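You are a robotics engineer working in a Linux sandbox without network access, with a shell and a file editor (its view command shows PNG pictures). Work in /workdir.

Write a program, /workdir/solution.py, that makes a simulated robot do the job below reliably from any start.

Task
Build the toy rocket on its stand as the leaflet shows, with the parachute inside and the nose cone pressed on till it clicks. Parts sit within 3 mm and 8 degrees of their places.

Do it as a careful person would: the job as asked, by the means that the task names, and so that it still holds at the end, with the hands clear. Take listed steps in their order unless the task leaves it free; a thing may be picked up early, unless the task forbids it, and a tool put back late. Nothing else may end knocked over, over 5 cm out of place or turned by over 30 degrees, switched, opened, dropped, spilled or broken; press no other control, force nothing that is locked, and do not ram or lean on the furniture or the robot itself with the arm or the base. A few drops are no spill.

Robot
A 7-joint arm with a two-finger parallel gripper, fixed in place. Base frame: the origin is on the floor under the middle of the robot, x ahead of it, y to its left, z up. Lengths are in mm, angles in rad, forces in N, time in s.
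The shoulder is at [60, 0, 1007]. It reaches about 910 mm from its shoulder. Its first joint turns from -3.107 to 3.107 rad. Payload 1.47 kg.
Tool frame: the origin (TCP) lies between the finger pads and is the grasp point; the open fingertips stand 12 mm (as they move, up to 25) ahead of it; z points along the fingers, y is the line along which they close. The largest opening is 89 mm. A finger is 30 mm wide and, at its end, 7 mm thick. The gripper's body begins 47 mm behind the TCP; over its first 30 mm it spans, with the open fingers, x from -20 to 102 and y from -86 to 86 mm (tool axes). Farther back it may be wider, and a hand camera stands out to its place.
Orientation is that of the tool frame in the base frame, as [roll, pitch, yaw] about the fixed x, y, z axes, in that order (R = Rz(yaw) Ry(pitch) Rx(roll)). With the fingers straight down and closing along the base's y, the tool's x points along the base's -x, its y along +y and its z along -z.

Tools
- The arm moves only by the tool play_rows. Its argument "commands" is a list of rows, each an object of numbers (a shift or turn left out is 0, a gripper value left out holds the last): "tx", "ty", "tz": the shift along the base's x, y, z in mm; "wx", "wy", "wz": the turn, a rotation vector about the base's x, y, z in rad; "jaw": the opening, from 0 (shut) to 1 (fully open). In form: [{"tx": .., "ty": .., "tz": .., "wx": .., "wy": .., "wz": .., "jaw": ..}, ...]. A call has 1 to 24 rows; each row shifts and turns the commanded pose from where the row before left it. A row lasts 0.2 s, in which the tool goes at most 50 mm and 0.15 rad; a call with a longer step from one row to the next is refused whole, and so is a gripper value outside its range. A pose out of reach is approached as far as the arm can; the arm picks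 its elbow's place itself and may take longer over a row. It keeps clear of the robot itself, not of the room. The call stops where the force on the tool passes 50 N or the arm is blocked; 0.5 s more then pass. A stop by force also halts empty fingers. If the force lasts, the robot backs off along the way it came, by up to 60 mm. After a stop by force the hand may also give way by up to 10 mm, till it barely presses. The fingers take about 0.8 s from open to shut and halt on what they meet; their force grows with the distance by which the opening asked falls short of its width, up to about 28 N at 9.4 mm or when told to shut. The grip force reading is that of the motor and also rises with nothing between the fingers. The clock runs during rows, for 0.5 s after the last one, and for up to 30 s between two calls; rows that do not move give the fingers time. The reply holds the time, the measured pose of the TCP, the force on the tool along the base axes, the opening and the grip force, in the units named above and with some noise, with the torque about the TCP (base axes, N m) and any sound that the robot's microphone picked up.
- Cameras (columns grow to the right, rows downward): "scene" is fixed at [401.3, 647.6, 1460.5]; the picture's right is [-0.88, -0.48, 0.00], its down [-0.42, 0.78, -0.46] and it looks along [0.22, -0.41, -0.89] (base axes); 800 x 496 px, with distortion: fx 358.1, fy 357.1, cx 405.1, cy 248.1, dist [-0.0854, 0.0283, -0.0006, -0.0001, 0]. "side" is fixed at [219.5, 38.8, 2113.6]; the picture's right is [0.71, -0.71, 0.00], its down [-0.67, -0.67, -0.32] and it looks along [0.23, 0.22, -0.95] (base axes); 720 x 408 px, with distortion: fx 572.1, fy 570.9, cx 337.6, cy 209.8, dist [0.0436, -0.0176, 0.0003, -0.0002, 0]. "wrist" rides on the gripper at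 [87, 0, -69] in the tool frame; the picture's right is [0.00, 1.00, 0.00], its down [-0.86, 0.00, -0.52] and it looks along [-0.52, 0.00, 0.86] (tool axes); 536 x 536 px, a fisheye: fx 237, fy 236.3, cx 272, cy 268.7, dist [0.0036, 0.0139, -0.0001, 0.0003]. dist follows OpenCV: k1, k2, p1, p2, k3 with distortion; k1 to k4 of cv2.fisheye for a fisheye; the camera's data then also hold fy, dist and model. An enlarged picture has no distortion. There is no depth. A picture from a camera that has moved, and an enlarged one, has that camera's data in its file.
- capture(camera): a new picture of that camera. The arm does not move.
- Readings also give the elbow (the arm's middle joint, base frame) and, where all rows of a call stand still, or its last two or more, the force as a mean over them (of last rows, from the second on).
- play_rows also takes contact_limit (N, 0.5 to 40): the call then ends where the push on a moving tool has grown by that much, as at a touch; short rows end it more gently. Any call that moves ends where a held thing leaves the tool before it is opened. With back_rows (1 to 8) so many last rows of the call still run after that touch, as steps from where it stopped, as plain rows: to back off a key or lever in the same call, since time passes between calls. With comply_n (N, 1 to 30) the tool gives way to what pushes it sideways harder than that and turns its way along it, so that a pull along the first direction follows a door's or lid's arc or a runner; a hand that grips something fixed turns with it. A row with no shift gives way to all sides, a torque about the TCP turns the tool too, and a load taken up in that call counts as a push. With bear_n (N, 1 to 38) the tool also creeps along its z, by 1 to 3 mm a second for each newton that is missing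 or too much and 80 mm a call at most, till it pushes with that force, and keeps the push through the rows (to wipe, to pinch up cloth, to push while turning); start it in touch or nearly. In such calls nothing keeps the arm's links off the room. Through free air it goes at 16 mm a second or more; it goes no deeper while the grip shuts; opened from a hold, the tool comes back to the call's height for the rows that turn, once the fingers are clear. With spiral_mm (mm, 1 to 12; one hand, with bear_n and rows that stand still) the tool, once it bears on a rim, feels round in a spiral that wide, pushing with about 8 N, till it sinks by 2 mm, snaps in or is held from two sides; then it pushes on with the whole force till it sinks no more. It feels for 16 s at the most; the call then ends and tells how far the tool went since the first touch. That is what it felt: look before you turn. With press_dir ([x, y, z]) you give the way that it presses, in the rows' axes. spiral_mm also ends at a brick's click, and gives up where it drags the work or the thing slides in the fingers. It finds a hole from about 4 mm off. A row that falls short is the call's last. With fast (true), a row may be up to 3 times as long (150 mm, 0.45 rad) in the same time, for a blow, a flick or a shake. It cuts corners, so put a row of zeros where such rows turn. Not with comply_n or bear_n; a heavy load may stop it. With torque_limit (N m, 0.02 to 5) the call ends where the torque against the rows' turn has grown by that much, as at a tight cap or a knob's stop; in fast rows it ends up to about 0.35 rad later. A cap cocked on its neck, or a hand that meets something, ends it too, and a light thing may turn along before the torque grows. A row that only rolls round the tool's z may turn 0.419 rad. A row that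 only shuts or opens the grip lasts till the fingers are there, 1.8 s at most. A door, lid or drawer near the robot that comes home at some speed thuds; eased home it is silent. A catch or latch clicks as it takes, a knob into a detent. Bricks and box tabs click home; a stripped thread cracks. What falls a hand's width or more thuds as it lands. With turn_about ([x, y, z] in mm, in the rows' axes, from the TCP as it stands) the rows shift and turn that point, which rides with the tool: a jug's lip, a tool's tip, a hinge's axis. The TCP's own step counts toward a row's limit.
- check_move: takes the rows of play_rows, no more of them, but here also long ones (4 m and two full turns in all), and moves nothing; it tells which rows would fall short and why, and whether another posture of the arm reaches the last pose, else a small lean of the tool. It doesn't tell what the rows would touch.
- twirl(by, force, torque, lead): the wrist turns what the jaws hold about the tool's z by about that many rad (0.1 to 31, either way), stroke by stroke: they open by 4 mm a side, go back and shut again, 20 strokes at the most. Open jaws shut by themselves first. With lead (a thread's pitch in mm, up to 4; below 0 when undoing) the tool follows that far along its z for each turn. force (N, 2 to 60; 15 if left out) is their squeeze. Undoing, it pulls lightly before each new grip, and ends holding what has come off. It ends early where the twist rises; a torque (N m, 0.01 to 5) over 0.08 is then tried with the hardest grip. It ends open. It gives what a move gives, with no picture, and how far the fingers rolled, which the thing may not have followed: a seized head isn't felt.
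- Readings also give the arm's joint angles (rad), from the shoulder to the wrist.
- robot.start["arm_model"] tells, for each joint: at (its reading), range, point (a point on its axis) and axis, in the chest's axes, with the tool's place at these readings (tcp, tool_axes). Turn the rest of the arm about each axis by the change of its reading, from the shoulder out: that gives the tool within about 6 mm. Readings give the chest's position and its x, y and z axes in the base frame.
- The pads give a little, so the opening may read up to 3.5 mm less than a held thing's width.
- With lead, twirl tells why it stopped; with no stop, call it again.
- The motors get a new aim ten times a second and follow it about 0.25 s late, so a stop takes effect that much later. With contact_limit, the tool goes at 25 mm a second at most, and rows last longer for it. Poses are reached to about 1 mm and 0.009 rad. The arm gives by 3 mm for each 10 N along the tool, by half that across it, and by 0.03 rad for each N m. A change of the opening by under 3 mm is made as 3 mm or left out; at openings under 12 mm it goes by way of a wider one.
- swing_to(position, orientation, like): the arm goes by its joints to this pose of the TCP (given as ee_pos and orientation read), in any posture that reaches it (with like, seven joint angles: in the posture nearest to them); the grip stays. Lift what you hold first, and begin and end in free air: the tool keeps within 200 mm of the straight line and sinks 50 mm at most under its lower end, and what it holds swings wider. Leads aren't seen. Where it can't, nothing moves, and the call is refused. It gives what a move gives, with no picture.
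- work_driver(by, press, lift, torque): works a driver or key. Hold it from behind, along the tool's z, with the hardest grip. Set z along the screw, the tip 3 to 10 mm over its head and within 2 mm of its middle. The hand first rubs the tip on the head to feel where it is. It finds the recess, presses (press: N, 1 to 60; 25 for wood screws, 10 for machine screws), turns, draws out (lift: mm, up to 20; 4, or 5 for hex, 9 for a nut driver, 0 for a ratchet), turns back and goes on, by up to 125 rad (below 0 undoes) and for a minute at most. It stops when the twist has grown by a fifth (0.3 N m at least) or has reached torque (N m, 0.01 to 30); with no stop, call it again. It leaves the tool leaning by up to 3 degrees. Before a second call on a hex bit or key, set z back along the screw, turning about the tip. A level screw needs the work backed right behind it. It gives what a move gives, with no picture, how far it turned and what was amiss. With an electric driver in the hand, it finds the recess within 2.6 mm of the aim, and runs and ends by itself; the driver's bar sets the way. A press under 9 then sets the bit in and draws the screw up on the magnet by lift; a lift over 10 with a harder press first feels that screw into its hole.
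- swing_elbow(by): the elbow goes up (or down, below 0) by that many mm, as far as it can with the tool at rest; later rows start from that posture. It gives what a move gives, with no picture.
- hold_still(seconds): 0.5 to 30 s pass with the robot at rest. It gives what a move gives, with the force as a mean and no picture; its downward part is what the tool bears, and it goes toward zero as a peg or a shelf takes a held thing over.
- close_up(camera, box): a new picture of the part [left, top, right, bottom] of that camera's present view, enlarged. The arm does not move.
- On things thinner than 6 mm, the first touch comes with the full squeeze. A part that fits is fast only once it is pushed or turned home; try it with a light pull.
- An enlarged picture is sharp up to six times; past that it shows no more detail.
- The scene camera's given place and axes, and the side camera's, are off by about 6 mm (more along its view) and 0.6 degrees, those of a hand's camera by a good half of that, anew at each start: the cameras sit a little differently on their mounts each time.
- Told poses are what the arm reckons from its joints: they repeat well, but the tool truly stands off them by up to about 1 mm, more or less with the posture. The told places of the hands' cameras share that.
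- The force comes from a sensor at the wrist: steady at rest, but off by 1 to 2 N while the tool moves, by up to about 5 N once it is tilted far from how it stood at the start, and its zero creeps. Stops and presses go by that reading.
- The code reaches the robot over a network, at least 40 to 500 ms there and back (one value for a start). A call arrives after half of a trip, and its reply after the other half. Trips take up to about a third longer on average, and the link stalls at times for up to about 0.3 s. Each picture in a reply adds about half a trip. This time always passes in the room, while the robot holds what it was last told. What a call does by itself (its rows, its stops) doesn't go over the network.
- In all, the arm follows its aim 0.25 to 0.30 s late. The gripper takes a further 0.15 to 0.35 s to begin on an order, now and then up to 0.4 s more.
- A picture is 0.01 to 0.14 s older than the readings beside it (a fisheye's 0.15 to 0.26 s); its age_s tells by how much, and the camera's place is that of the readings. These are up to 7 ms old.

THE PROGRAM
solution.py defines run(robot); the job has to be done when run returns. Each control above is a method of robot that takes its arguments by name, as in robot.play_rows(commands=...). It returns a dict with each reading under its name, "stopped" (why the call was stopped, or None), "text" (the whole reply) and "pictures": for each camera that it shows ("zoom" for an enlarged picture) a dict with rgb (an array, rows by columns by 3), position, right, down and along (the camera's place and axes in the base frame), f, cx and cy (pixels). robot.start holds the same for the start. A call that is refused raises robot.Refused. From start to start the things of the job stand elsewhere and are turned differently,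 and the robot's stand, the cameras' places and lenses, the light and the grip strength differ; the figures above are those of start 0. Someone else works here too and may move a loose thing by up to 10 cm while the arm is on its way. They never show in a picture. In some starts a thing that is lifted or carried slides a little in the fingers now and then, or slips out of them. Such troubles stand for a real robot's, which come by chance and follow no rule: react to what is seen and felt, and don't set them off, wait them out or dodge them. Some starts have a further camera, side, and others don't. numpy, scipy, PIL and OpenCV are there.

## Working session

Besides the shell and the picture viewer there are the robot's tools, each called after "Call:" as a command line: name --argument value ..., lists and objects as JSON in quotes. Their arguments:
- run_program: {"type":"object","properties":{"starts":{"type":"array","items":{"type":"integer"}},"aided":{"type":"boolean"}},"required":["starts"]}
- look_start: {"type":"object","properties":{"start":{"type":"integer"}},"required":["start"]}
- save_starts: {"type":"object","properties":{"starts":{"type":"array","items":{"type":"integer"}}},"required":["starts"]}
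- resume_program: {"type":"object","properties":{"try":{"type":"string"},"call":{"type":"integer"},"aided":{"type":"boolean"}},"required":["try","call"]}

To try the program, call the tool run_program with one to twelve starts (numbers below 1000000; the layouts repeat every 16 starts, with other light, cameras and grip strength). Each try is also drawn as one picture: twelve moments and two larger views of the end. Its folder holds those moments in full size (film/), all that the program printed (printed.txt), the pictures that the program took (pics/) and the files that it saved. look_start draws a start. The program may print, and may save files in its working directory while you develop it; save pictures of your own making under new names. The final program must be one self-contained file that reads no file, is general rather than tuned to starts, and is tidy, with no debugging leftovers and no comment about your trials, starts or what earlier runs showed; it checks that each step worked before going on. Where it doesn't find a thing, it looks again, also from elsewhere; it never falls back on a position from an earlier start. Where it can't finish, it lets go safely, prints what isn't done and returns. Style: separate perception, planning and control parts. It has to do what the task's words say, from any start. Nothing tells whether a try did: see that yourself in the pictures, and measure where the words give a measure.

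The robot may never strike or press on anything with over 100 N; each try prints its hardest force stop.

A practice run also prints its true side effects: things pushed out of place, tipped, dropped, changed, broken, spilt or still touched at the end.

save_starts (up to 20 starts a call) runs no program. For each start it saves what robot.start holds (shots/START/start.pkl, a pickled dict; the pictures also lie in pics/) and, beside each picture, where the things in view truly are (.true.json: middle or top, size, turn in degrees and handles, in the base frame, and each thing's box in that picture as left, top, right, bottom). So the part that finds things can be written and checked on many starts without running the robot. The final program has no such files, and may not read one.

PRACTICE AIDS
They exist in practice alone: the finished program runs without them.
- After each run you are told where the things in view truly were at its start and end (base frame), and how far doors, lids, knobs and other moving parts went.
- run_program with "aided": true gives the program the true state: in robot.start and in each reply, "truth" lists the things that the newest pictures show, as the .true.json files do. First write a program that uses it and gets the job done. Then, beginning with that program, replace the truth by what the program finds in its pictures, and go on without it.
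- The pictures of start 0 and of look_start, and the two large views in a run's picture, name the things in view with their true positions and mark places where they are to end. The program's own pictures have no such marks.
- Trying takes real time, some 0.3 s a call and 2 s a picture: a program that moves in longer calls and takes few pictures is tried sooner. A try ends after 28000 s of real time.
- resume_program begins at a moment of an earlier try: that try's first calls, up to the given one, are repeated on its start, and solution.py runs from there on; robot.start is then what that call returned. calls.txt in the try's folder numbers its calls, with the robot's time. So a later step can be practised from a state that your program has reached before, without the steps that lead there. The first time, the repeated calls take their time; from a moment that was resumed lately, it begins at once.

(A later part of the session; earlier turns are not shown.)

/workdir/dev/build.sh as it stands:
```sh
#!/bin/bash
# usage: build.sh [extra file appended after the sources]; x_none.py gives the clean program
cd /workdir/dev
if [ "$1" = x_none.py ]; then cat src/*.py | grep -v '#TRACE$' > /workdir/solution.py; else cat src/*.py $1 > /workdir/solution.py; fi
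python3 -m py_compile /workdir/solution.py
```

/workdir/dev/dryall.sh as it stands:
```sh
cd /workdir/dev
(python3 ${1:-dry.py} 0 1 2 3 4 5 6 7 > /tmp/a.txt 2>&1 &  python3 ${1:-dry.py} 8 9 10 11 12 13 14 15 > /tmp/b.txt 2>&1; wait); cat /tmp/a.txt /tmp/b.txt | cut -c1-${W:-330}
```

```bash
cd /workdir/runs && n=$(grep -n "Trying again" 039_start96/trace.txt | tail -1 | cut -d: -f1); sed -n "$((n-12)),$((n))p" 039_start96/trace.txt | grep -v ">> travel" | sed -E 's/ q \[.*\] \|//' | cut -c1-170; echo; n=$(grep -n -m1 ">> put_down" 034_start96/trace.txt | cut -d: -f1); sed -n "$((n-3)),$((n+7))p" 034_start96/trace.txt | sed -E 's/ q \[.*\] \|//' | cut -c1-120;  grep -l "stand slipped" */printed.txt; ls -d 0[23]*_start{0,16,32,48,64,80,96} 2>/dev/null | wc -l
```

```text
#59 t94 swing_to 0 [0.0, 0.0, 0.0]   -> [366.8, 658.1, 853.7] F [0.0, -0.3, 0.2] w 30.4 
#60 t96 play_rows 6 [0.0, 0.0, -25.0]   -> [366.5, 658.1, 828.9] F [-0.2, 0.1, 0.1] w 30.4 
  fit o017 stand share 0.90 at [366.2, 666.8, 741.3] yaw 8.3 axis [-0.0, -0.0, 1.0] moved [0.3, -0.6, 1.3]
#62 t98 play_rows 1 [0.5, -0.6, 0.4]   -> [367.5, 657.4, 830.1] F [-0.1, 0.3, -0.4] w 30.4 
#63 t100 play_rows 8 [-1.0, 7.1, -33.9] {'contact_limit': 6}  -> [366.7, 664.9, 796.7] F [0.1, 0.2, -0.2] w 30.4 
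#64 t102 play_rows 1 [0.0, 0.0, 0.0]  [0.0] -> [366.8, 664.9, 795.9] F [0.1, 0.3, -0.6] w 8.0 
#65 t103 play_rows 3 [-0.0, -0.0, 8.0]   -> [366.2, 664.4, 798.3] F [-0.2, 0.8, -11.6] w 8.0 
>> put_down
#66 t106 play_rows 6 [0.0, 0.0, 74.2]   -> [366.5, 664.7, 878.0] F [-0.1, 0.3, -11.4] w 8.0 
#67 t108 play_rows 9 [-171.2, -61.7, 0.0]   -> [195.8, 603.5, 880.2] F [-0.1, 0.3, -0.5] w 0.0 stopped in row 9: the held thing left the tool; the commanded pose is now t
#68 t110 hold_stil 0 [0.0, 0.0, 0.0] {'seconds': 1.0}  -> [195.9, 603.4, 880.2] F [-0.3, 0.5, -0.5] w 0.0 
PRINT Trying again: the stand slipped out of the fingers

#27 t38 play_rows 8 [-2.1, 13.1, -30.0] {'contact_limit': 6}  -> [439.0, 671.9, 797.5] F [-0.1, 0.2, 0.0] w 30.4 
#28 t40 play_rows 1 [0.0, 0.0, 0.0]  [0.0] -> [438.7, 672.8, 797.5] F [0.1, 0.3, 0.0] w 8.0 
#29 t41 play_rows 3 [0.0, 0.0, 8.0]   -> [438.0, 672.2, 799.8] F [-0.1, 0.2, -11.1] w 8.0 
>> put_down
>> travel
#30 t44 play_rows 6 [0.0, 0.0, 73.6]   -> [438.9, 672.1, 879.5] F [-0.1, 0.1, -11.3] w 8.0 
#31 t48 play_rows 11 [-243.2, -71.7, 0.0]   -> [195.9, 600.3, 879.3] F [0.0, 0.4, -11.0] w 8.0 
#32 t50 play_rows 7 [-0.0, 0.0, -75.0]   -> [196.2, 600.1, 804.3] F [-0.2, 0.2, -11.6] w 8.0 
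#33 t51 play_rows 2 [0.0, 0.0, -2.9] {'contact_limit': 6}  -> [195.6, 600.8, 801.3] F [-0.2, 0.5, -11.0] w 8.0 
#34 t52 hold_stil 0 [0.0, 0.0, 0.0] {'seconds': 0.5}  -> [195.7, 600.8, 801.6] F [-0.2, 0.5, -11.0] w 8.0 
#35 t54 play_rows 3 [0.0, 0.0, -0.8]   -> [195.5, 601.0, 800.8] F [-0.1, -0.0, -11.0] w 8.0 
038_start112/printed.txt
039_start112/printed.txt
039_start96/printed.txt
7
```

```bash
cd /workdir/dev && awk 'length>120' src/*.py; bash build.sh x_none.py; mkdir -p bak/src_040; cp src/*.py bak/src_040/; cp ../solution.py bak/clean_040.py; grep -c "TRACE\|_put2\|open(" ../solution.py; bash dryall.sh > /dev/null; cat /tmp/a.txt /tmp/b.txt | grep -c "FAIL\|Trace\|{"; export OMP_NUM_THREADS=1; (timeout 330 python3 fuzz.py 400 420 > /tmp/f0.txt 2>&1 & timeout 330 python3 fuzz.py 500 520 > /tmp/f1.txt 2>&1; wait); cat /tmp/f0.txt /tmp/f1.txt > /tmp/f.txt; wc -l < /tmp/f.txt; grep -c "ok ok" /tmp/f.txt; grep BUG /tmp/f.txt | cut -c1-600 | head -4; diff bak/clean_038.py ../solution.py
```

```text
0
0
26
19
1801c1801
<         thing.pose, thing.base, thing.home, thing.misses = None, None, False, []
---
>         thing.pose, thing.base, thing.slack, thing.home, thing.misses = None, None, 8, False, []
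2314c2314,2315
<         sites = self.planner.sites(thing.centre, others, self.bench.table, 160)
---
>         sites = (self.planner.sites(thing.centre, others, self.bench.table, 160)
>                  or self.planner.sites(thing.centre, others, self.bench.table, 40))
2384a2386,2389
>     def may_stay(self, stand):
>         """Whether the stand is within easy reach, or is no longer bare."""
>         return self.bench.tail.base is stand or 330 < radius(stand.centre) < 670
> 
2390c2395
<             if 330 < radius(stand.centre) < 670 or bench.tail.base:
---
>             if self.may_stay(stand):
2395d2399
<         stand.slack = 8
2438c2442
<         if bench.stand.slack > 2 or bench.held is bench.stand:
---
>         if bench.stand.slack > 2 or bench.held is bench.stand or not self.may_stay(bench.stand):
```

Call:
run_program --starts '[123,124,125,127,128,129,130,131,132,133,134,144]'

```text
start 123: the program ran to its end; ended at 513 s after 301 calls; force stops 0; side effects: none; picture: runs/040_start123/film.png
truly, at the start (base frame, mm): rocket stand middle [416.0, 213.0, 768.0], turned -36.0 degrees; tail section middle [328.0, 385.0, 776.0], turned 163.0 degrees; rocket fin middle [579.0, 47.0, 778.0], turned -38.0 degrees; rocket fin middle [618.0, 98.0, 778.0], turned -38.0 degrees; rocket fin middle [646.0, -4.0, 778.0], turned -38.0 degrees; rocket fin middle [685.0, 46.0, 778.0], turned -38.0 degrees; body tube middle [516.0, 322.0, 787.0], turned 118.0 degrees; rolled parachute middle [256.0, 250.0, 771.0], turned 16.0 degrees; nose cone middle [457.0, 395.0, 759.0], turned 172.0 degrees; fin holder middle [631.0, 47.0, 752.0], turned -38.0 degrees
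truly, at the end (base frame, mm): rocket stand middle [417.0, 213.0, 768.0], turned -36.0 degrees; tail section middle [417.0, 213.0, 802.0], turned 144.0 degrees; rocket fin middle [438.0, 243.0, 796.0], turned 54.0 degrees; rocket fin middle [446.0, 192.0, 795.0], turned -36.0 degrees; rocket fin middle [388.0, 235.0, 795.0], turned 144.0 degrees; rocket fin middle [395.0, 184.0, 795.0], turned -126.0 degrees; body tube middle [417.0, 214.0, 869.0], turned 112.0 degrees; rolled parachute middle [418.0, 213.0, 871.0], turned -7.0 degrees; nose cone middle [417.0, 214.0, 942.0], turned -80.0 degrees; fin holder middle [631.0, 47.0, 752.0], turned -38.0 degrees
The rocket is built.

start 124: the program ran to its end; ended at 496 s after 297 calls; force stops 0; side effects: none; picture: runs/040_start124/film.png
truly, at the start (base frame, mm): rocket stand middle [536.0, -94.0, 768.0], turned 4.0 degrees; tail section middle [346.0, 241.0, 776.0], turned -15.0 degrees; rocket fin middle [427.0, -248.0, 778.0], turned -82.0 degrees; rocket fin middle [490.0, -240.0, 778.0], turned -82.0 degrees; rocket fin middle [438.0, -332.0, 778.0], turned -82.0 degrees; rocket fin middle [502.0, -323.0, 778.0], turned -82.0 degrees; body tube middle [415.0, 182.0, 787.0], turned -30.0 degrees; rolled parachute middle [321.0, 17.0, 771.0], turned -21.0 degrees; nose cone middle [414.0, -5.0, 759.0], turned -85.0 degrees; fin holder middle [464.0, -284.0, 752.0], turned -82.0 degrees
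truly, at the end (base frame, mm): rocket stand middle [536.0, -94.0, 768.0], turned 4.0 degrees; tail section middle [536.0, -94.0, 802.0], turned 4.0 degrees; rocket fin middle [573.0, -92.0, 796.0], turned 4.0 degrees; rocket fin middle [538.0, -130.0, 796.0], turned -86.0 degrees; rocket fin middle [534.0, -58.0, 795.0], turned 94.0 degrees; rocket fin middle [500.0, -96.0, 795.0], turned -176.0 degrees; body tube middle [537.0, -94.0, 869.0], turned -72.0 degrees; rolled parachute middle [538.0, -93.0, 871.0], turned -37.0 degrees; nose cone middle [537.0, -94.0, 942.0], turned -147.0 degrees; fin holder middle [464.0, -284.0, 752.0], turned -82.0 degrees; leaflet middle [780.0, -208.0, 873.0], turned -81.0 degrees
The rocket is built.

start 125: the program ran to its end; ended at 801 s after 535 calls; force stops 0; side effects: none; picture: runs/040_start125/film.png
truly, at the start (base frame, mm): rocket stand middle [488.0, 422.0, 768.0], turned -36.0 degrees; tail section middle [543.0, 124.0, 776.0], turned -52.0 degrees; rocket fin middle [700.0, 62.0, 778.0], turned -8.0 degrees; rocket fin middle [709.0, 126.0, 778.0], turned -8.0 degrees; rocket fin middle [783.0, 51.0, 778.0], turned -8.0 degrees; rocket fin middle [792.0, 115.0, 778.0], turned -8.0 degrees; body tube middle [554.0, 237.0, 787.0], turned -1.0 degrees; rolled parachute middle [359.0, 393.0, 771.0], turned -137.0 degrees; nose cone middle [651.0, 369.0, 760.0], turned -83.0 degrees
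truly, at the end (base frame, mm): rocket stand middle [488.0, 422.0, 768.0], turned -36.0 degrees; tail section middle [489.0, 422.0, 802.0], turned -36.0 degrees; rocket fin middle [510.0, 451.0, 795.0], turned 54.0 degrees; rocket fin middle [518.0, 401.0, 796.0], turned -36.0 degrees; rocket fin middle [459.0, 443.0, 795.0], turned 144.0 degrees; rocket fin middle [468.0, 393.0, 795.0], turned -126.0 degrees; body tube middle [489.0, 422.0, 869.0], turned 8.0 degrees; rolled parachute middle [491.0, 423.0, 871.0], turned -155.0 degrees; nose cone middle [489.0, 422.0, 942.0], turned -98.0 degrees
Trying again: the tail section slipped out of the fingers
Trying again: the tail section has slid in the fingers
Trying again: the fin slipped out of the fingers
The rocket is built.

start 127: the program ran to its end; ended at 544 s after 346 calls; force stops 0; side effects: none; picture: runs/040_start127/film.png
truly, at the start (base frame, mm): rocket stand middle [501.0, 162.0, 768.0], turned -123.0 degrees; tail section middle [334.0, 277.0, 776.0], turned 177.0 degrees; rocket fin middle [707.0, 15.0, 778.0], turned -45.0 degrees; rocket fin middle [752.0, 60.0, 778.0], turned -45.0 degrees; rocket fin middle [766.0, -44.0, 778.0], turned -45.0 degrees; rocket fin middle [811.0, 1.0, 778.0], turned -45.0 degrees; body tube middle [297.0, 478.0, 787.0], turned 110.0 degrees; rolled parachute middle [455.0, 356.0, 771.0], turned -117.0 degrees; nose cone middle [557.0, 347.0, 760.0], turned -22.0 degrees; fin holder middle [758.0, 9.0, 752.0], turned -45.0 degrees
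truly, at the end (base frame, mm): rocket stand middle [501.0, 162.0, 768.0], turned -123.0 degrees; tail section middle [501.0, 162.0, 802.0], turned 147.0 degrees; rocket fin middle [521.0, 192.0, 796.0], turned 57.0 degrees; rocket fin middle [531.0, 142.0, 796.0], turned -33.0 degrees; rocket fin middle [470.0, 182.0, 795.0], turned 147.0 degrees; rocket fin middle [481.0, 132.0, 795.0], turned -123.0 degrees; body tube middle [501.0, 162.0, 869.0], turned 76.0 degrees; rolled parachute middle [501.0, 161.0, 871.0], turned -136.0 degrees; nose cone middle [501.0, 162.0, 942.0], turned -174.0 degrees
Trying again: the fin slipped out of the fingers
Trying again: the nose cone has slid in the fingers
The rocket is built.

start 128: the program ran to its end; ended at 663 s after 434 calls; force stops 0; side effects: none; picture: runs/040_start128/film.png
truly, at the start (base frame, mm): rocket stand middle [438.0, 677.0, 768.0], turned 8.0 degrees; tail section middle [432.0, 241.0, 776.0], turned -119.0 degrees; rocket fin middle [606.0, 178.0, 778.0], turned -47.0 degrees; rocket fin middle [653.0, 221.0, 778.0], turned -47.0 degrees; rocket fin middle [663.0, 116.0, 778.0], turned -47.0 degrees; rocket fin middle [710.0, 159.0, 778.0], turned -47.0 degrees; body tube middle [422.0, 502.0, 787.0], turned 139.0 degrees; rolled parachute middle [336.0, 565.0, 771.0], turned 167.0 degrees; nose cone middle [309.0, 334.0, 759.0], turned -97.0 degrees; fin holder middle [657.0, 170.0, 752.0], turned -47.0 degrees
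truly, at the end (base frame, mm): rocket stand middle [195.0, 605.0, 768.0], turned 6.0 degrees; tail section middle [195.0, 605.0, 802.0], turned 97.0 degrees; rocket fin middle [191.0, 641.0, 796.0], turned 97.0 degrees; rocket fin middle [159.0, 601.0, 795.0], turned -173.0 degrees; rocket fin middle [231.0, 609.0, 795.0], turned 7.0 degrees; rocket fin middle [199.0, 569.0, 795.0], turned -83.0 degrees; body tube middle [195.0, 605.0, 869.0], turned 158.0 degrees; rolled parachute middle [195.0, 606.0, 871.0], turned -176.0 degrees; nose cone middle [195.0, 605.0, 942.0], turned -83.0 degrees
Trying again: the tail section slipped out of the fingers
Trying again: the fin has slid in the fingers
The rocket is built.

start 129: the program ran to its end; ended at 2244 s after 1599 calls; force stops 0; side effects: none; picture: runs/040_start129/film.png
truly, at the start (base frame, mm): rocket stand middle [426.0, 325.0, 768.0], turned -51.0 degrees; tail section middle [332.0, 397.0, 776.0], turned 64.0 degrees; rocket fin middle [538.0, 145.0, 778.0], turned -49.0 degrees; rocket fin middle [587.0, 187.0, 778.0], turned -49.0 degrees; rocket fin middle [594.0, 82.0, 778.0], turned -49.0 degrees; rocket fin middle [642.0, 124.0, 778.0], turned -49.0 degrees; body tube middle [342.0, 571.0, 787.0], turned 151.0 degrees; rolled parachute middle [226.0, 427.0, 771.0], turned 74.0 degrees; nose cone middle [245.0, 522.0, 759.0], turned -64.0 degrees; fin holder middle [589.0, 136.0, 752.0], turned -49.0 degrees; leaflet middle [626.0, 458.0, 873.0], turned -59.0 degrees
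truly, at the end (base frame, mm): rocket stand middle [426.0, 325.0, 768.0], turned -51.0 degrees; tail section middle [426.0, 325.0, 802.0], turned 39.0 degrees; rocket fin middle [503.0, 254.0, 764.0], turned -28.0 degrees; rocket fin middle [450.0, 297.0, 796.0], turned -51.0 degrees; rocket fin middle [509.0, 275.0, 766.0], turned -169.0 degrees; rocket fin middle [398.0, 302.0, 796.0], turned -141.0 degrees; body tube middle [342.0, 571.0, 787.0], turned 151.0 degrees; rolled parachute middle [226.0, 427.0, 771.0], turned 74.0 degrees; nose cone middle [245.0, 522.0, 759.0], turned -64.0 degrees; fin holder middle [589.0, 136.0, 752.0], turned -49.0 degrees; leaflet middle [626.0, 458.0, 873.0], turned -59.0 degrees
Trying again: the tail section is not where it was
Trying again: the fin slipped out of the fingers
Trying again: the fin slipped out of the fingers
Trying again: the fin was not found
Trying again: the fin was not found
Trying again: the fin was not found
Trying again: the fin was not found
Trying again: the fin was not found
Trying again: the fin was not found
Trying again: the fin was not found
Trying again: the fin was not found
Trying again: the fin was not found
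Trying again: the fin was not found
Trying again: the fin was not found
Trying again: the fin was not found
Trying again: the fin was not found
Trying again: the fin was not found
Trying again: the fin was not found
Trying again: the fin was not found
Trying again: the fin was not found
Trying again: the fin was not found
Trying again: the fin was not found
Trying again: the fin was not found
Trying again: the fin was not found
Trying again: the fin was not found
Trying again: the fin was not found
Trying again: the fin was not found
Trying again: the fin was not found
Trying again: the fin was not found
Trying again: the fin was not found
Giving up: the fin was not found
Not fitted: fin, fin, body tube, parachute, nose cone

start 130: the program ran to its end; ended at 730 s after 425 calls; force stops 0; side effects: none; picture: runs/040_start130/film.png
truly, at the start (base frame, mm): rocket stand middle [443.0, 303.0, 768.0], turned 43.0 degrees; tail section middle [256.0, 251.0, 776.0], turned 65.0 degrees; rocket fin middle [614.0, 217.0, 778.0], turned -17.0 degrees; rocket fin middle [633.0, 279.0, 778.0], turned -17.0 degrees; rocket fin middle [694.0, 192.0, 778.0], turned -17.0 degrees; rocket fin middle [713.0, 253.0, 778.0], turned -17.0 degrees; body tube middle [328.0, 528.0, 787.0], turned -157.0 degrees; rolled parachute middle [299.0, 461.0, 771.0], turned -3.0 degrees; nose cone middle [216.0, 375.0, 759.0], turned -51.0 degrees; fin holder middle [662.0, 236.0, 752.0], turned -17.0 degrees; leaflet middle [702.0, 516.0, 873.0], turned -48.0 degrees
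truly, at the end (base frame, mm): rocket stand middle [442.0, 303.0, 768.0], turned 43.0 degrees; tail section middle [442.0, 303.0, 802.0], turned 40.0 degrees; rocket fin middle [470.0, 327.0, 796.0], turned 42.0 degrees; rocket fin middle [466.0, 276.0, 795.0], turned -50.0 degrees; rocket fin middle [419.0, 331.0, 795.0], turned 130.0 degrees; rocket fin middle [415.0, 280.0, 795.0], turned -140.0 degrees; body tube middle [443.0, 304.0, 869.0], turned -174.0 degrees; rolled parachute middle [444.0, 305.0, 871.0], turned -20.0 degrees; nose cone middle [443.0, 304.0, 942.0], turned -141.0 degrees; fin holder middle [662.0, 236.0, 752.0], turned -17.0 degrees
Trying again: the tail section slipped out of the fingers
The rocket is built.

start 131: the program ran to its end; ended at 478 s after 303 calls; force stops 0; side effects: none; picture: runs/040_start131/film.png
truly, at the start (base frame, mm): rocket stand middle [473.0, 424.0, 768.0], turned 48.0 degrees; tail section middle [245.0, 431.0, 776.0], turned -156.0 degrees; rocket fin middle [505.0, 102.0, 778.0], turned -50.0 degrees; rocket fin middle [555.0, 142.0, 778.0], turned -50.0 degrees; rocket fin middle [559.0, 37.0, 778.0], turned -50.0 degrees; rocket fin middle [608.0, 78.0, 778.0], turned -50.0 degrees; body tube middle [338.0, 542.0, 787.0], turned 72.0 degrees; rolled parachute middle [590.0, 253.0, 771.0], turned -138.0 degrees; nose cone middle [379.0, 341.0, 759.0], turned -12.0 degrees; fin holder middle [556.0, 90.0, 752.0], turned -50.0 degrees
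truly, at the end (base frame, mm): rocket stand middle [473.0, 424.0, 768.0], turned 48.0 degrees; tail section middle [473.0, 424.0, 802.0], turned -133.0 degrees; rocket fin middle [498.0, 451.0, 796.0], turned 47.0 degrees; rocket fin middle [447.0, 448.0, 795.0], turned 137.0 degrees; rocket fin middle [500.0, 399.0, 795.0], turned -42.0 degrees; rocket fin middle [449.0, 397.0, 795.0], turned -133.0 degrees; body tube middle [473.0, 424.0, 869.0], turned 59.0 degrees; rolled parachute middle [474.0, 425.0, 871.0], turned -122.0 degrees; nose cone middle [473.0, 424.0, 942.0], turned -102.0 degrees
The rocket is built.

start 132: the program ran to its end; ended at 479 s after 311 calls; force stops 0; side effects: none; picture: runs/040_start132/film.png
truly, at the start (base frame, mm): rocket stand middle [393.0, -195.0, 768.0], turned -71.0 degrees; tail section middle [361.0, -52.0, 776.0], turned -68.0 degrees; rocket fin middle [443.0, -475.0, 778.0], turned -56.0 degrees; rocket fin middle [496.0, -439.0, 778.0], turned -56.0 degrees; rocket fin middle [489.0, -544.0, 778.0], turned -56.0 degrees; rocket fin middle [543.0, -509.0, 778.0], turned -56.0 degrees; body tube middle [568.0, -165.0, 787.0], turned 9.0 degrees; rolled parachute middle [525.0, 22.0, 771.0], turned -4.0 degrees; nose cone middle [610.0, -40.0, 760.0], turned 84.0 degrees; leaflet middle [814.0, -119.0, 873.0], turned -90.0 degrees
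truly, at the end (base frame, mm): rocket stand middle [393.0, -195.0, 768.0], turned -71.0 degrees; tail section middle [394.0, -195.0, 802.0], turned -71.0 degrees; rocket fin middle [405.0, -230.0, 796.0], turned -72.0 degrees; rocket fin middle [428.0, -184.0, 795.0], turned 19.0 degrees; rocket fin middle [359.0, -207.0, 796.0], turned -161.0 degrees; rocket fin middle [382.0, -161.0, 795.0], turned 109.0 degrees; body tube middle [394.0, -195.0, 869.0], turned -4.0 degrees; rolled parachute middle [393.0, -197.0, 871.0], turned -28.0 degrees; nose cone middle [394.0, -195.0, 942.0], turned 54.0 degrees
The rocket is built.

start 133: the program ran to its end; ended at 604 s after 343 calls; force stops 0; side effects: none; picture: runs/040_start133/film.png
truly, at the start (base frame, mm): rocket stand middle [474.0, 331.0, 768.0], turned -142.0 degrees; tail section middle [383.0, 604.0, 776.0], turned 114.0 degrees; rocket fin middle [516.0, 25.0, 778.0], turned -25.0 degrees; rocket fin middle [542.0, 83.0, 778.0], turned -25.0 degrees; rocket fin middle [592.0, -10.0, 778.0], turned -25.0 degrees; rocket fin middle [619.0, 49.0, 778.0], turned -25.0 degrees; body tube middle [407.0, 464.0, 787.0], turned 100.0 degrees; rolled parachute middle [662.0, 252.0, 771.0], turned 134.0 degrees; nose cone middle [365.0, 262.0, 759.0], turned 131.0 degrees
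truly, at the end (base frame, mm): rocket stand middle [474.0, 331.0, 768.0], turned -142.0 degrees; tail section middle [474.0, 331.0, 802.0], turned 128.0 degrees; rocket fin middle [502.0, 353.0, 795.0], turned 38.0 degrees; rocket fin middle [496.0, 303.0, 795.0], turned -52.0 degrees; rocket fin middle [451.0, 359.0, 795.0], turned 129.0 degrees; rocket fin middle [445.0, 309.0, 795.0], turned -142.0 degrees; body tube middle [474.0, 331.0, 869.0], turned 79.0 degrees; rolled parachute middle [475.0, 333.0, 871.0], turned 172.0 degrees; nose cone middle [474.0, 331.0, 942.0], turned -156.0 degrees; leaflet middle [655.0, 480.0, 873.0], turned -47.0 degrees; fin holder middle [566.0, 37.0, 752.0], turned -25.0 degrees
Trying again: the tail section is not where it was
The rocket is built.

start 134: the program ran to its end; ended at 475 s after 304 calls; force stops 0; side effects: none; picture: runs/040_start134/film.png
truly, at the start (base frame, mm): rocket stand middle [535.0, 245.0, 768.0], turned 148.0 degrees; tail section middle [471.0, 84.0, 776.0], turned -137.0 degrees; rocket fin middle [678.0, 51.0, 778.0], turned -11.0 degrees; rocket fin middle [690.0, 113.0, 778.0], turned -11.0 degrees; rocket fin middle [760.0, 35.0, 778.0], turned -11.0 degrees; rocket fin middle [772.0, 97.0, 778.0], turned -11.0 degrees; body tube middle [351.0, 206.0, 787.0], turned 96.0 degrees; rolled parachute middle [472.0, 382.0, 771.0], turned 97.0 degrees; nose cone middle [405.0, 495.0, 760.0], turned -36.0 degrees
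truly, at the end (base frame, mm): rocket stand middle [535.0, 245.0, 768.0], turned 148.0 degrees; tail section middle [535.0, 245.0, 802.0], turned -122.0 degrees; rocket fin middle [554.0, 275.0, 795.0], turned 58.0 degrees; rocket fin middle [566.0, 226.0, 796.0], turned -32.0 degrees; rocket fin middle [504.0, 264.0, 795.0], turned 148.0 degrees; rocket fin middle [516.0, 214.0, 795.0], turned -122.0 degrees; body tube middle [535.0, 245.0, 869.0], turned 94.0 degrees; rolled parachute middle [533.0, 246.0, 871.0], turned 79.0 degrees; nose cone middle [535.0, 245.0, 942.0], turned -161.0 degrees
The rocket is built.

start 144: the program ran to its end; ended at 587 s after 334 calls; force stops 0; side effects: none; picture: runs/040_start144/film.png
truly, at the start (base frame, mm): rocket stand middle [438.0, 677.0, 768.0], turned 8.0 degrees; tail section middle [432.0, 241.0, 776.0], turned -119.0 degrees; rocket fin middle [606.0, 178.0, 778.0], turned -47.0 degrees; rocket fin middle [653.0, 221.0, 778.0], turned -47.0 degrees; rocket fin middle [663.0, 116.0, 778.0], turned -47.0 degrees; rocket fin middle [710.0, 159.0, 778.0], turned -47.0 degrees; body tube middle [422.0, 502.0, 787.0], turned 139.0 degrees; rolled parachute middle [336.0, 565.0, 771.0], turned 167.0 degrees; nose cone middle [309.0, 334.0, 759.0], turned -97.0 degrees
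truly, at the end (base frame, mm): rocket stand middle [195.0, 604.0, 768.0], turned 7.0 degrees; tail section middle [195.0, 604.0, 802.0], turned -80.0 degrees; rocket fin middle [189.0, 640.0, 796.0], turned 97.0 degrees; rocket fin middle [159.0, 598.0, 795.0], turned -169.0 degrees; rocket fin middle [230.0, 611.0, 795.0], turned 10.0 degrees; rocket fin middle [201.0, 569.0, 795.0], turned -80.0 degrees; body tube middle [195.0, 605.0, 869.0], turned 150.0 degrees; rolled parachute middle [195.0, 606.0, 871.0], turned 174.0 degrees; nose cone middle [195.0, 605.0, 942.0], turned -94.0 degrees
The rocket is built.
```

```bash
cd /workdir/dev; cmp ../solution.py bak/clean_040.py && echo same; cat pm.py; ls ../runs/040_start129/pics/*.png | wc -l; ls ../runs/040_start129/pics/*.png | xargs -n1 basename | sed -n 50,100p | sed 's/.png//' | tr '\n' ' '; sed -n 5,16p src/45_refine.py; sed -n 70,145p src/45_refine.py
```

```text
same
import sys,glob,cv2,numpy as np
run=sys.argv[1]; ims=[]
for n in sys.argv[2:]:
    f=glob.glob(f'/workdir/runs/{run}/pics/{int(n):03d}_*.png')[0]
    im=cv2.imread(f); s=330/max(im.shape[:2]); im=cv2.resize(im,None,fx=s,fy=s,interpolation=cv2.INTER_AREA)
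    c=np.zeros((330,330,3),np.uint8); c[:im.shape[0],:im.shape[1]]=im; cv2.putText(c,n,(5,18),0,0.6,(0,255,255),2); ims.append(c)
while len(ims)%4: ims.append(0*ims[0])
cv2.imwrite('/workdir/view/m.png',np.vstack([np.hstack(ims[i:i+4]) for i in range(0,len(ims),4)]))
781
1032_zoom 1033_wrist 1035_zoom 1037_zoom 1039_zoom 1041_zoom 1043_wrist 1045_wrist 1047_wrist 1049_wrist 1051_zoom 1053_zoom 1056_wrist 1057_zoom 1059_wrist 1062_zoom 1064_zoom 1066_zoom 1068_zoom 1070_wrist 1072_zoom 1074_zoom 1076_wrist 1078_wrist 1080_wrist 1082_wrist 1083_zoom 1084_wrist 1086_zoom 1088_zoom 1090_zoom 1092_zoom 1094_wrist 1096_wrist 1098_wrist 1100_wrist 1102_zoom 1104_zoom 1107_wrist 1108_zoom 1110_wrist 1112_zoom 1115_zoom 1117_zoom 1119_zoom 1121_wrist 1123_zoom 1125_zoom 1127_wrist 1129_wrist 1131_wrist # ======================================================================================

def convincing(part, share):
    """Whether this share of matching edges tells that a fit is right. Rough edges often match by chance."""
    return share > {FIN: 0.5, PARACHUTE: 0.7}.get(part, 0.58)


def spun(pose, angle):
    """The pose, turned about its own z."""
    return pose @ Pose.upright(0, 0, 0, angle)


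    mask = cv2.morphologyEx(mask.astype(np.uint8), cv2.MORPH_OPEN, np.ones((5, 5)))
    _, labels, stats, _ = cv2.connectedComponentsWithStats(mask)
    mask = (labels > 0) & (stats[labels, cv2.CC_STAT_AREA] > 40 * scale ** 2)
    _, labels = cv2.connectedComponents(cv2.dilate(mask.astype(np.uint8), np.ones((int(4 * scale),) * 2)))
    pixels, labels = np.argwhere(mask)[:, ::-1], labels[mask]
    nearness = np.exp(-((pixels - picture.project(point)) ** 2).sum(1) / (30 * scale) ** 2)
    return pixels[labels == np.argmax(np.bincount(labels, nearness, 1))]


def outline_guesses(part, point, pictures, solids, count=12):
    """Poses, turned in all different ways, whose outlines match the part's patches in the pictures.

    Outlines are compared by how far they extend in each of many directions.
    """
    patches = [patch_of(part, point, picture, solids) for picture in pictures]
    if min(map(len, patches)) < 100:
        return []
    compass = np.array([heading(angle)[:2] for angle in np.arange(24) * math.pi / 12]).T
    corners = part.corners - part.centre
    wanted = np.concatenate([(patch @ compass).max(0) for patch in patches])

    def extents(points):
        return np.concatenate([(picture.project(points) @ compass).max(-2) for picture in pictures], -1)

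    def misfit(change, rotation, centre):
        return np.r_[extents(corners @ (turn(change[3:]) @ rotation).T + centre + change[:3]) - wanted, change[3:]]

    slopes = extents((point + np.eye(3))[:, None]) - extents(point[None])
    turns = Rotation.random(20000 if part is FIN else 1000, 0)
    gaps = wanted - extents(corners @ turns.inv().as_matrix() + point)
    shifts = gaps @ np.linalg.pinv(slopes)
    costs, guesses = np.abs(gaps - shifts @ slopes).sum(1), []
    for _ in range(count):
        k = int(np.argmin(costs))
        rotation, centre = turns[k].as_matrix(), point + shifts[k]
        change = least_squares(misfit, np.zeros(6), loss='cauchy', f_scale=4, x_scale=[1, 1, 1, 0.04, 0.04, 0.04],
                               max_nfev=25, args=(rotation, centre)).x
        guesses.append(Pose(turn(change[3:]) @ rotation, centre + change[:3]) @ Pose(None, -part.centre))
        near = (turns * turns[k].inv()).magnitude() < 0.3 if part is FIN else turns.apply(UP) @ rotation[:, 2] > 0.95
        costs[near] = math.inf
    return guesses


def rest_guesses(part, point, sightings):
    """For each way in which the part can rest on the table, the poses near a point that best fit the pictures."""
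    guesses = []
    for rest in part.rests:
        yaws = [0] if rest.axis[2] > 0.9 else np.arange(48) * math.pi / 24
        poses = [Pose.upright(*point[:2], TABLE, yaw) @ rest for yaw in yaws]
        guesses += best_matches(sightings, poses, 22, np.eye(3)[:2])[:3]
    return guesses


def fit_fallen(part, pose, sightings, solids):
    """Fits a part that lies anyhow near `pose`, in two pictures. The solids are those of things that look like it."""
    picture, centre = sightings[0].picture, pose(part.centre)
    guesses = outline_guesses(part, centre, [sighting.picture for sighting in sightings], solids)
    if part is not FIN:
        pose = fit_resting(part, pose, picture, [sightings[0].screens], 14, True)[0]
        ray = picture.pose.p - pose(part.centre)
        guesses += [pose.shifted(ray / ray[2] * height) for height in (0, 7, 14)]
        guesses += rest_guesses(part, centre, sightings)
    fits = []
    for guess in guesses:
        if part.period == QUARTER:
            guess = best_matches(sightings, [spun(guess, a) for a in np.arange(12) * QUARTER / 12], 0, [UP])[0]
        fits.append(fit_pose(sightings, guess, Pose(guess.R, guess(part.centre)),
                             [6, 6, 6, 0.15, 0.15, 0.15 if part.period else 1e-4], (12, 9, 6, 4, 3, 2.5, 2, 2)))
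    fits = [fit for fit in fits if fit[0](part.corners)[:, 2].min() > TABLE - 8]
    covers = np.array([sum(s.cover(pose, 'red') for s in sightings) * (part.colour == 'red') for pose, _ in fits])
    if not fits or part.colour == 'red' and covers.max() < 1000:
        return pose, 0.0
    return fits[np.argmax([share for _, share in fits] + 0.8 * covers / max(covers.max(), 1000))]


def fit_held(part, offset, picture, width, down):
```

```bash
cd /workdir; cmp solution.py dev/bak/clean_040.py && echo same; wc -l solution.py dev/src/*.py; ls runs | tail -5; grep -n "" runs/040_start129/printed.txt | head -20
```

```text
same
  2509 solution.py
    23 dev/src/00_head.py
   191 dev/src/10_geometry.py
   264 dev/src/20_parts.py
   204 dev/src/30_camera.py
   169 dev/src/40_survey.py
   170 dev/src/45_refine.py
   108 dev/src/50_kinematics.py
   450 dev/src/60_plan.py
   171 dev/src/70_arm.py
   764 dev/src/80_job.py
  5023 total
040_start131
040_start132
040_start133
040_start134
040_start144
1:Trying again: the tail section is not where it was
2:Trying again: the fin slipped out of the fingers
3:Trying again: the fin slipped out of the fingers
4:Trying again: the fin was not found
5:Trying again: the fin was not found
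6:Trying again: the fin was not found
7:Trying again: the fin was not found
8:Trying again: the fin was not found
9:Trying again: the fin was not found
10:Trying again: the fin was not found
11:Trying again: the fin was not found
12:Trying again: the fin was not found
13:Trying again: the fin was not found
14:Trying again: the fin was not found
15:Trying again: the fin was not found
16:Trying again: the fin was not found
17:Trying again: the fin was not found
18:Trying again: the fin was not found
19:Trying again: the fin was not found
20:Trying again: the fin was not found
```

```bash
cd /workdir; cat dev/pm.py; cat dev/rp.py | head -80; sed -n 1,400p runs/040_start129/calls.txt | awk '{print}' | cut -c1-110 | sed -n 1,10p; wc -l runs/040_start129/calls.txt; ls runs/040_start129; ls runs/040_start129/pics | grep png | tr '\n' ' ' | cut -c1-3000
```

```text
import sys,glob,cv2,numpy as np
run=sys.argv[1]; ims=[]
for n in sys.argv[2:]:
    f=glob.glob(f'/workdir/runs/{run}/pics/{int(n):03d}_*.png')[0]
    im=cv2.imread(f); s=330/max(im.shape[:2]); im=cv2.resize(im,None,fx=s,fy=s,interpolation=cv2.INTER_AREA)
    c=np.zeros((330,330,3),np.uint8); c[:im.shape[0],:im.shape[1]]=im; cv2.putText(c,n,(5,18),0,0.6,(0,255,255),2); ims.append(c)
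while len(ims)%4: ims.append(0*ims[0])
cv2.imwrite('/workdir/view/m.png',np.vstack([np.hstack(ims[i:i+4]) for i in range(0,len(ims),4)]))
import glob,json,sys
import numpy as np
exec(''.join(open(f).read() for f in sorted(glob.glob('/workdir/dev/src/*.py'))))
class Run:
    def __init__(s,name):
        s.dir=f'/workdir/runs/{name}/pics/'
        z=sorted(glob.glob(s.dir+'*_zoom.png'))[:2]
        s.mount,s.share=fit_mount([Picture(s.data(int(f.split('/')[-1][:3]))) for f in z],88.8)
    def data(s,n):
        f=[f for f in glob.glob(s.dir+f'{n:03d}_*.png') if 'scene' not in f and 'side' not in f][0]
        d=json.load(open(f[:-3]+'json')); d['rgb']=cv2.imread(f)[:,:,::-1].copy(); return d
    def pic(s,n):
        d=s.data(n); tool=Picture(d).pose@CAMERA_MOUNT.inv()
        return Picture(d,tool@s.mount),tool
def r(v,n=1): return np.round(np.asarray(v,float),n).tolist()
TILES=[]
def tile(tag,shape,picture,pose,screens=()):
    im=picture.rgb[:,:,::-1].copy(); _,px,_=Sighting(shape,picture,screens).edges(pose)
    for u in px: cv2.circle(im,(int(u[0]*8),int(u[1]*8)),10,(0,255,0),-1,cv2.LINE_AA,3)
    k=330/max(im.shape[:2]); im=cv2.resize(im,None,fx=k,fy=k,interpolation=cv2.INTER_AREA)
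    c=np.zeros((330,330,3),np.uint8); c[:im.shape[0],:im.shape[1]]=im; cv2.putText(c,tag,(5,18),0,0.5,(0,255,255),2); TILES.append(c)
def show():
    ims=TILES+[0*TILES[0]]*(-len(TILES)%4)
    cv2.imwrite('/workdir/view/m.png',np.vstack([np.hstack(ims[i:i+4]) for i in range(0,len(ims),4)]))
1 1.3 s play_rows
2 4.8 s swing_to
3 4.9 s close_up
4 5.1 s close_up
5 5.7 s capture
6 7.7 s play_rows
7 7.8 s capture
8 9.4 s swing_to
9 9.5 s capture
10 11.0 s swing_to
1599 runs/040_start129/calls.txt
calls.txt
film
film.png
pics
printed.txt
solution.py
000_scene.png 000_side.png 000_wrist.png 003_zoom.png 004_zoom.png 006_wrist.png 008_wrist.png 010_wrist.png 013_wrist.png 015_wrist.png 018_wrist.png 019_zoom.png 021_wrist.png 022_zoom.png 024_wrist.png 025_zoom.png 028_wrist.png 029_zoom.png 033_zoom.png 038_wrist.png 039_zoom.png 040_wrist.png 042_zoom.png 045_zoom.png 050_zoom.png 059_zoom.png 062_zoom.png 074_zoom.png 079_wrist.png 080_zoom.png 086_zoom.png 097_zoom.png 099_zoom.png 1000_zoom.png 1002_zoom.png 1005_wrist.png 1006_zoom.png 1009_wrist.png 1011_zoom.png 1013_zoom.png 1015_zoom.png 1017_zoom.png 1019_wrist.png 1021_zoom.png 1023_zoom.png 1025_wrist.png 1027_wrist.png 1029_wrist.png 1031_wrist.png 1032_zoom.png 1033_wrist.png 1035_zoom.png 1037_zoom.png 1039_zoom.png 1041_zoom.png 1043_wrist.png 1045_wrist.png 1047_wrist.png 1049_wrist.png 1051_zoom.png 1053_zoom.png 1056_wrist.png 1057_zoom.png 1059_wrist.png 1062_zoom.png 1064_zoom.png 1066_zoom.png 1068_zoom.png 1070_wrist.png 1072_zoom.png 1074_zoom.png 1076_wrist.png 1078_wrist.png 1080_wrist.png 1082_wrist.png 1083_zoom.png 1084_wrist.png 1086_zoom.png 1088_zoom.png 1090_zoom.png 1092_zoom.png 1094_wrist.png 1096_wrist.png 1098_wrist.png 1100_wrist.png 1102_zoom.png 1104_zoom.png 1107_wrist.png 1108_zoom.png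 1110_wrist.png 1112_zoom.png 1115_zoom.png 1117_zoom.png 1119_zoom.png 1121_wrist.png 1123_zoom.png 1125_zoom.png 1127_wrist.png 1129_wrist.png 1131_wrist.png 1133_wrist.png 1134_zoom.png 1135_wrist.png 1137_zoom.png 1139_zoom.png 1141_zoom.png 1143_zoom.png 1145_wrist.png 1147_wrist.png 1149_wrist.png 1151_wrist.png 1153_zoom.png 1155_zoom.png 1158_wrist.png 1159_zoom.png 1161_wrist.png 1163_zoom.png 1165_zoom.png 1167_zoom.png 1169_zoom.png 116_zoom.png 1172_wrist.png 1174_zoom.png 1176_zoom.png 1178_wrist.png 1180_wrist.png 1182_wrist.png 1184_wrist.png 1185_zoom.png 1186_wrist.png 1188_zoom.png 1190_zoom.png 1192_zoom.png 1194_zoom.png 1196_wrist.png 1198_wrist.png 1200_wrist.png 1202_wrist.png 1204_zoom.png 1206_zoom.png 1209_wrist.png 1210_zoom.png 1212_wrist.png 1214_zoom.png 1216_zoom.png 1218_zoom.png 121_wrist.png 1220_zoom.png 1222_wrist.png 1224_zoom.png 1226_zoom.png 1228_wrist.png 122_zoom.png 1231_wrist.png 1233_wrist.png 1235_wrist.png 1236_zoom.png 1237_wrist.png 1239_zoom.png 1241_zoom.png 1243_zoom.png 1245_zoom.png 1247_wrist.png 1249_wrist.png 1251_wrist.png 1253_wrist.png 1255_zoom.png 1257_zoom.png 1260_wrist.png 1261_zoom.png 1263_wrist.png 1265_zoom.png 1267_zoom.png 1269_zoom.png 1271_zoom.png 1273_wrist.png 1275_zoom.png 1277_zoom.png 1279_wrist.png 127_zoom.png 1281_wrist.png 1283_wrist.png 1285_wrist.png 1286_zoom.png 1287_wrist.png 1289_zoom.png 1291_zoom.png 1293_zoom.png 1295_zoom.png 1298_wrist.png 1300_wrist.png 1302_wrist.png 1304_wrist.png 1306_zoom.png 1308_zoom.png 1311_wrist.png 1312_zoom.png 1314_wrist.png 1316_zoom.png 1318_zoom.png 1320_zoom.png 1322_zoom.png 1324_wrist.png 1326_zoom.png 1328_zoom.png 1330_wrist.png 1332_wrist.png 1334_wrist.png 1336_wrist.png 1337_zoom.png 133
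```

```bash
cd /workdir; python3 dev/pm.py 040_start129 1043 1051 1053 1056 1057 1062 1064 1066 1068 1072 1074 1083
```

```text
(no output)
```

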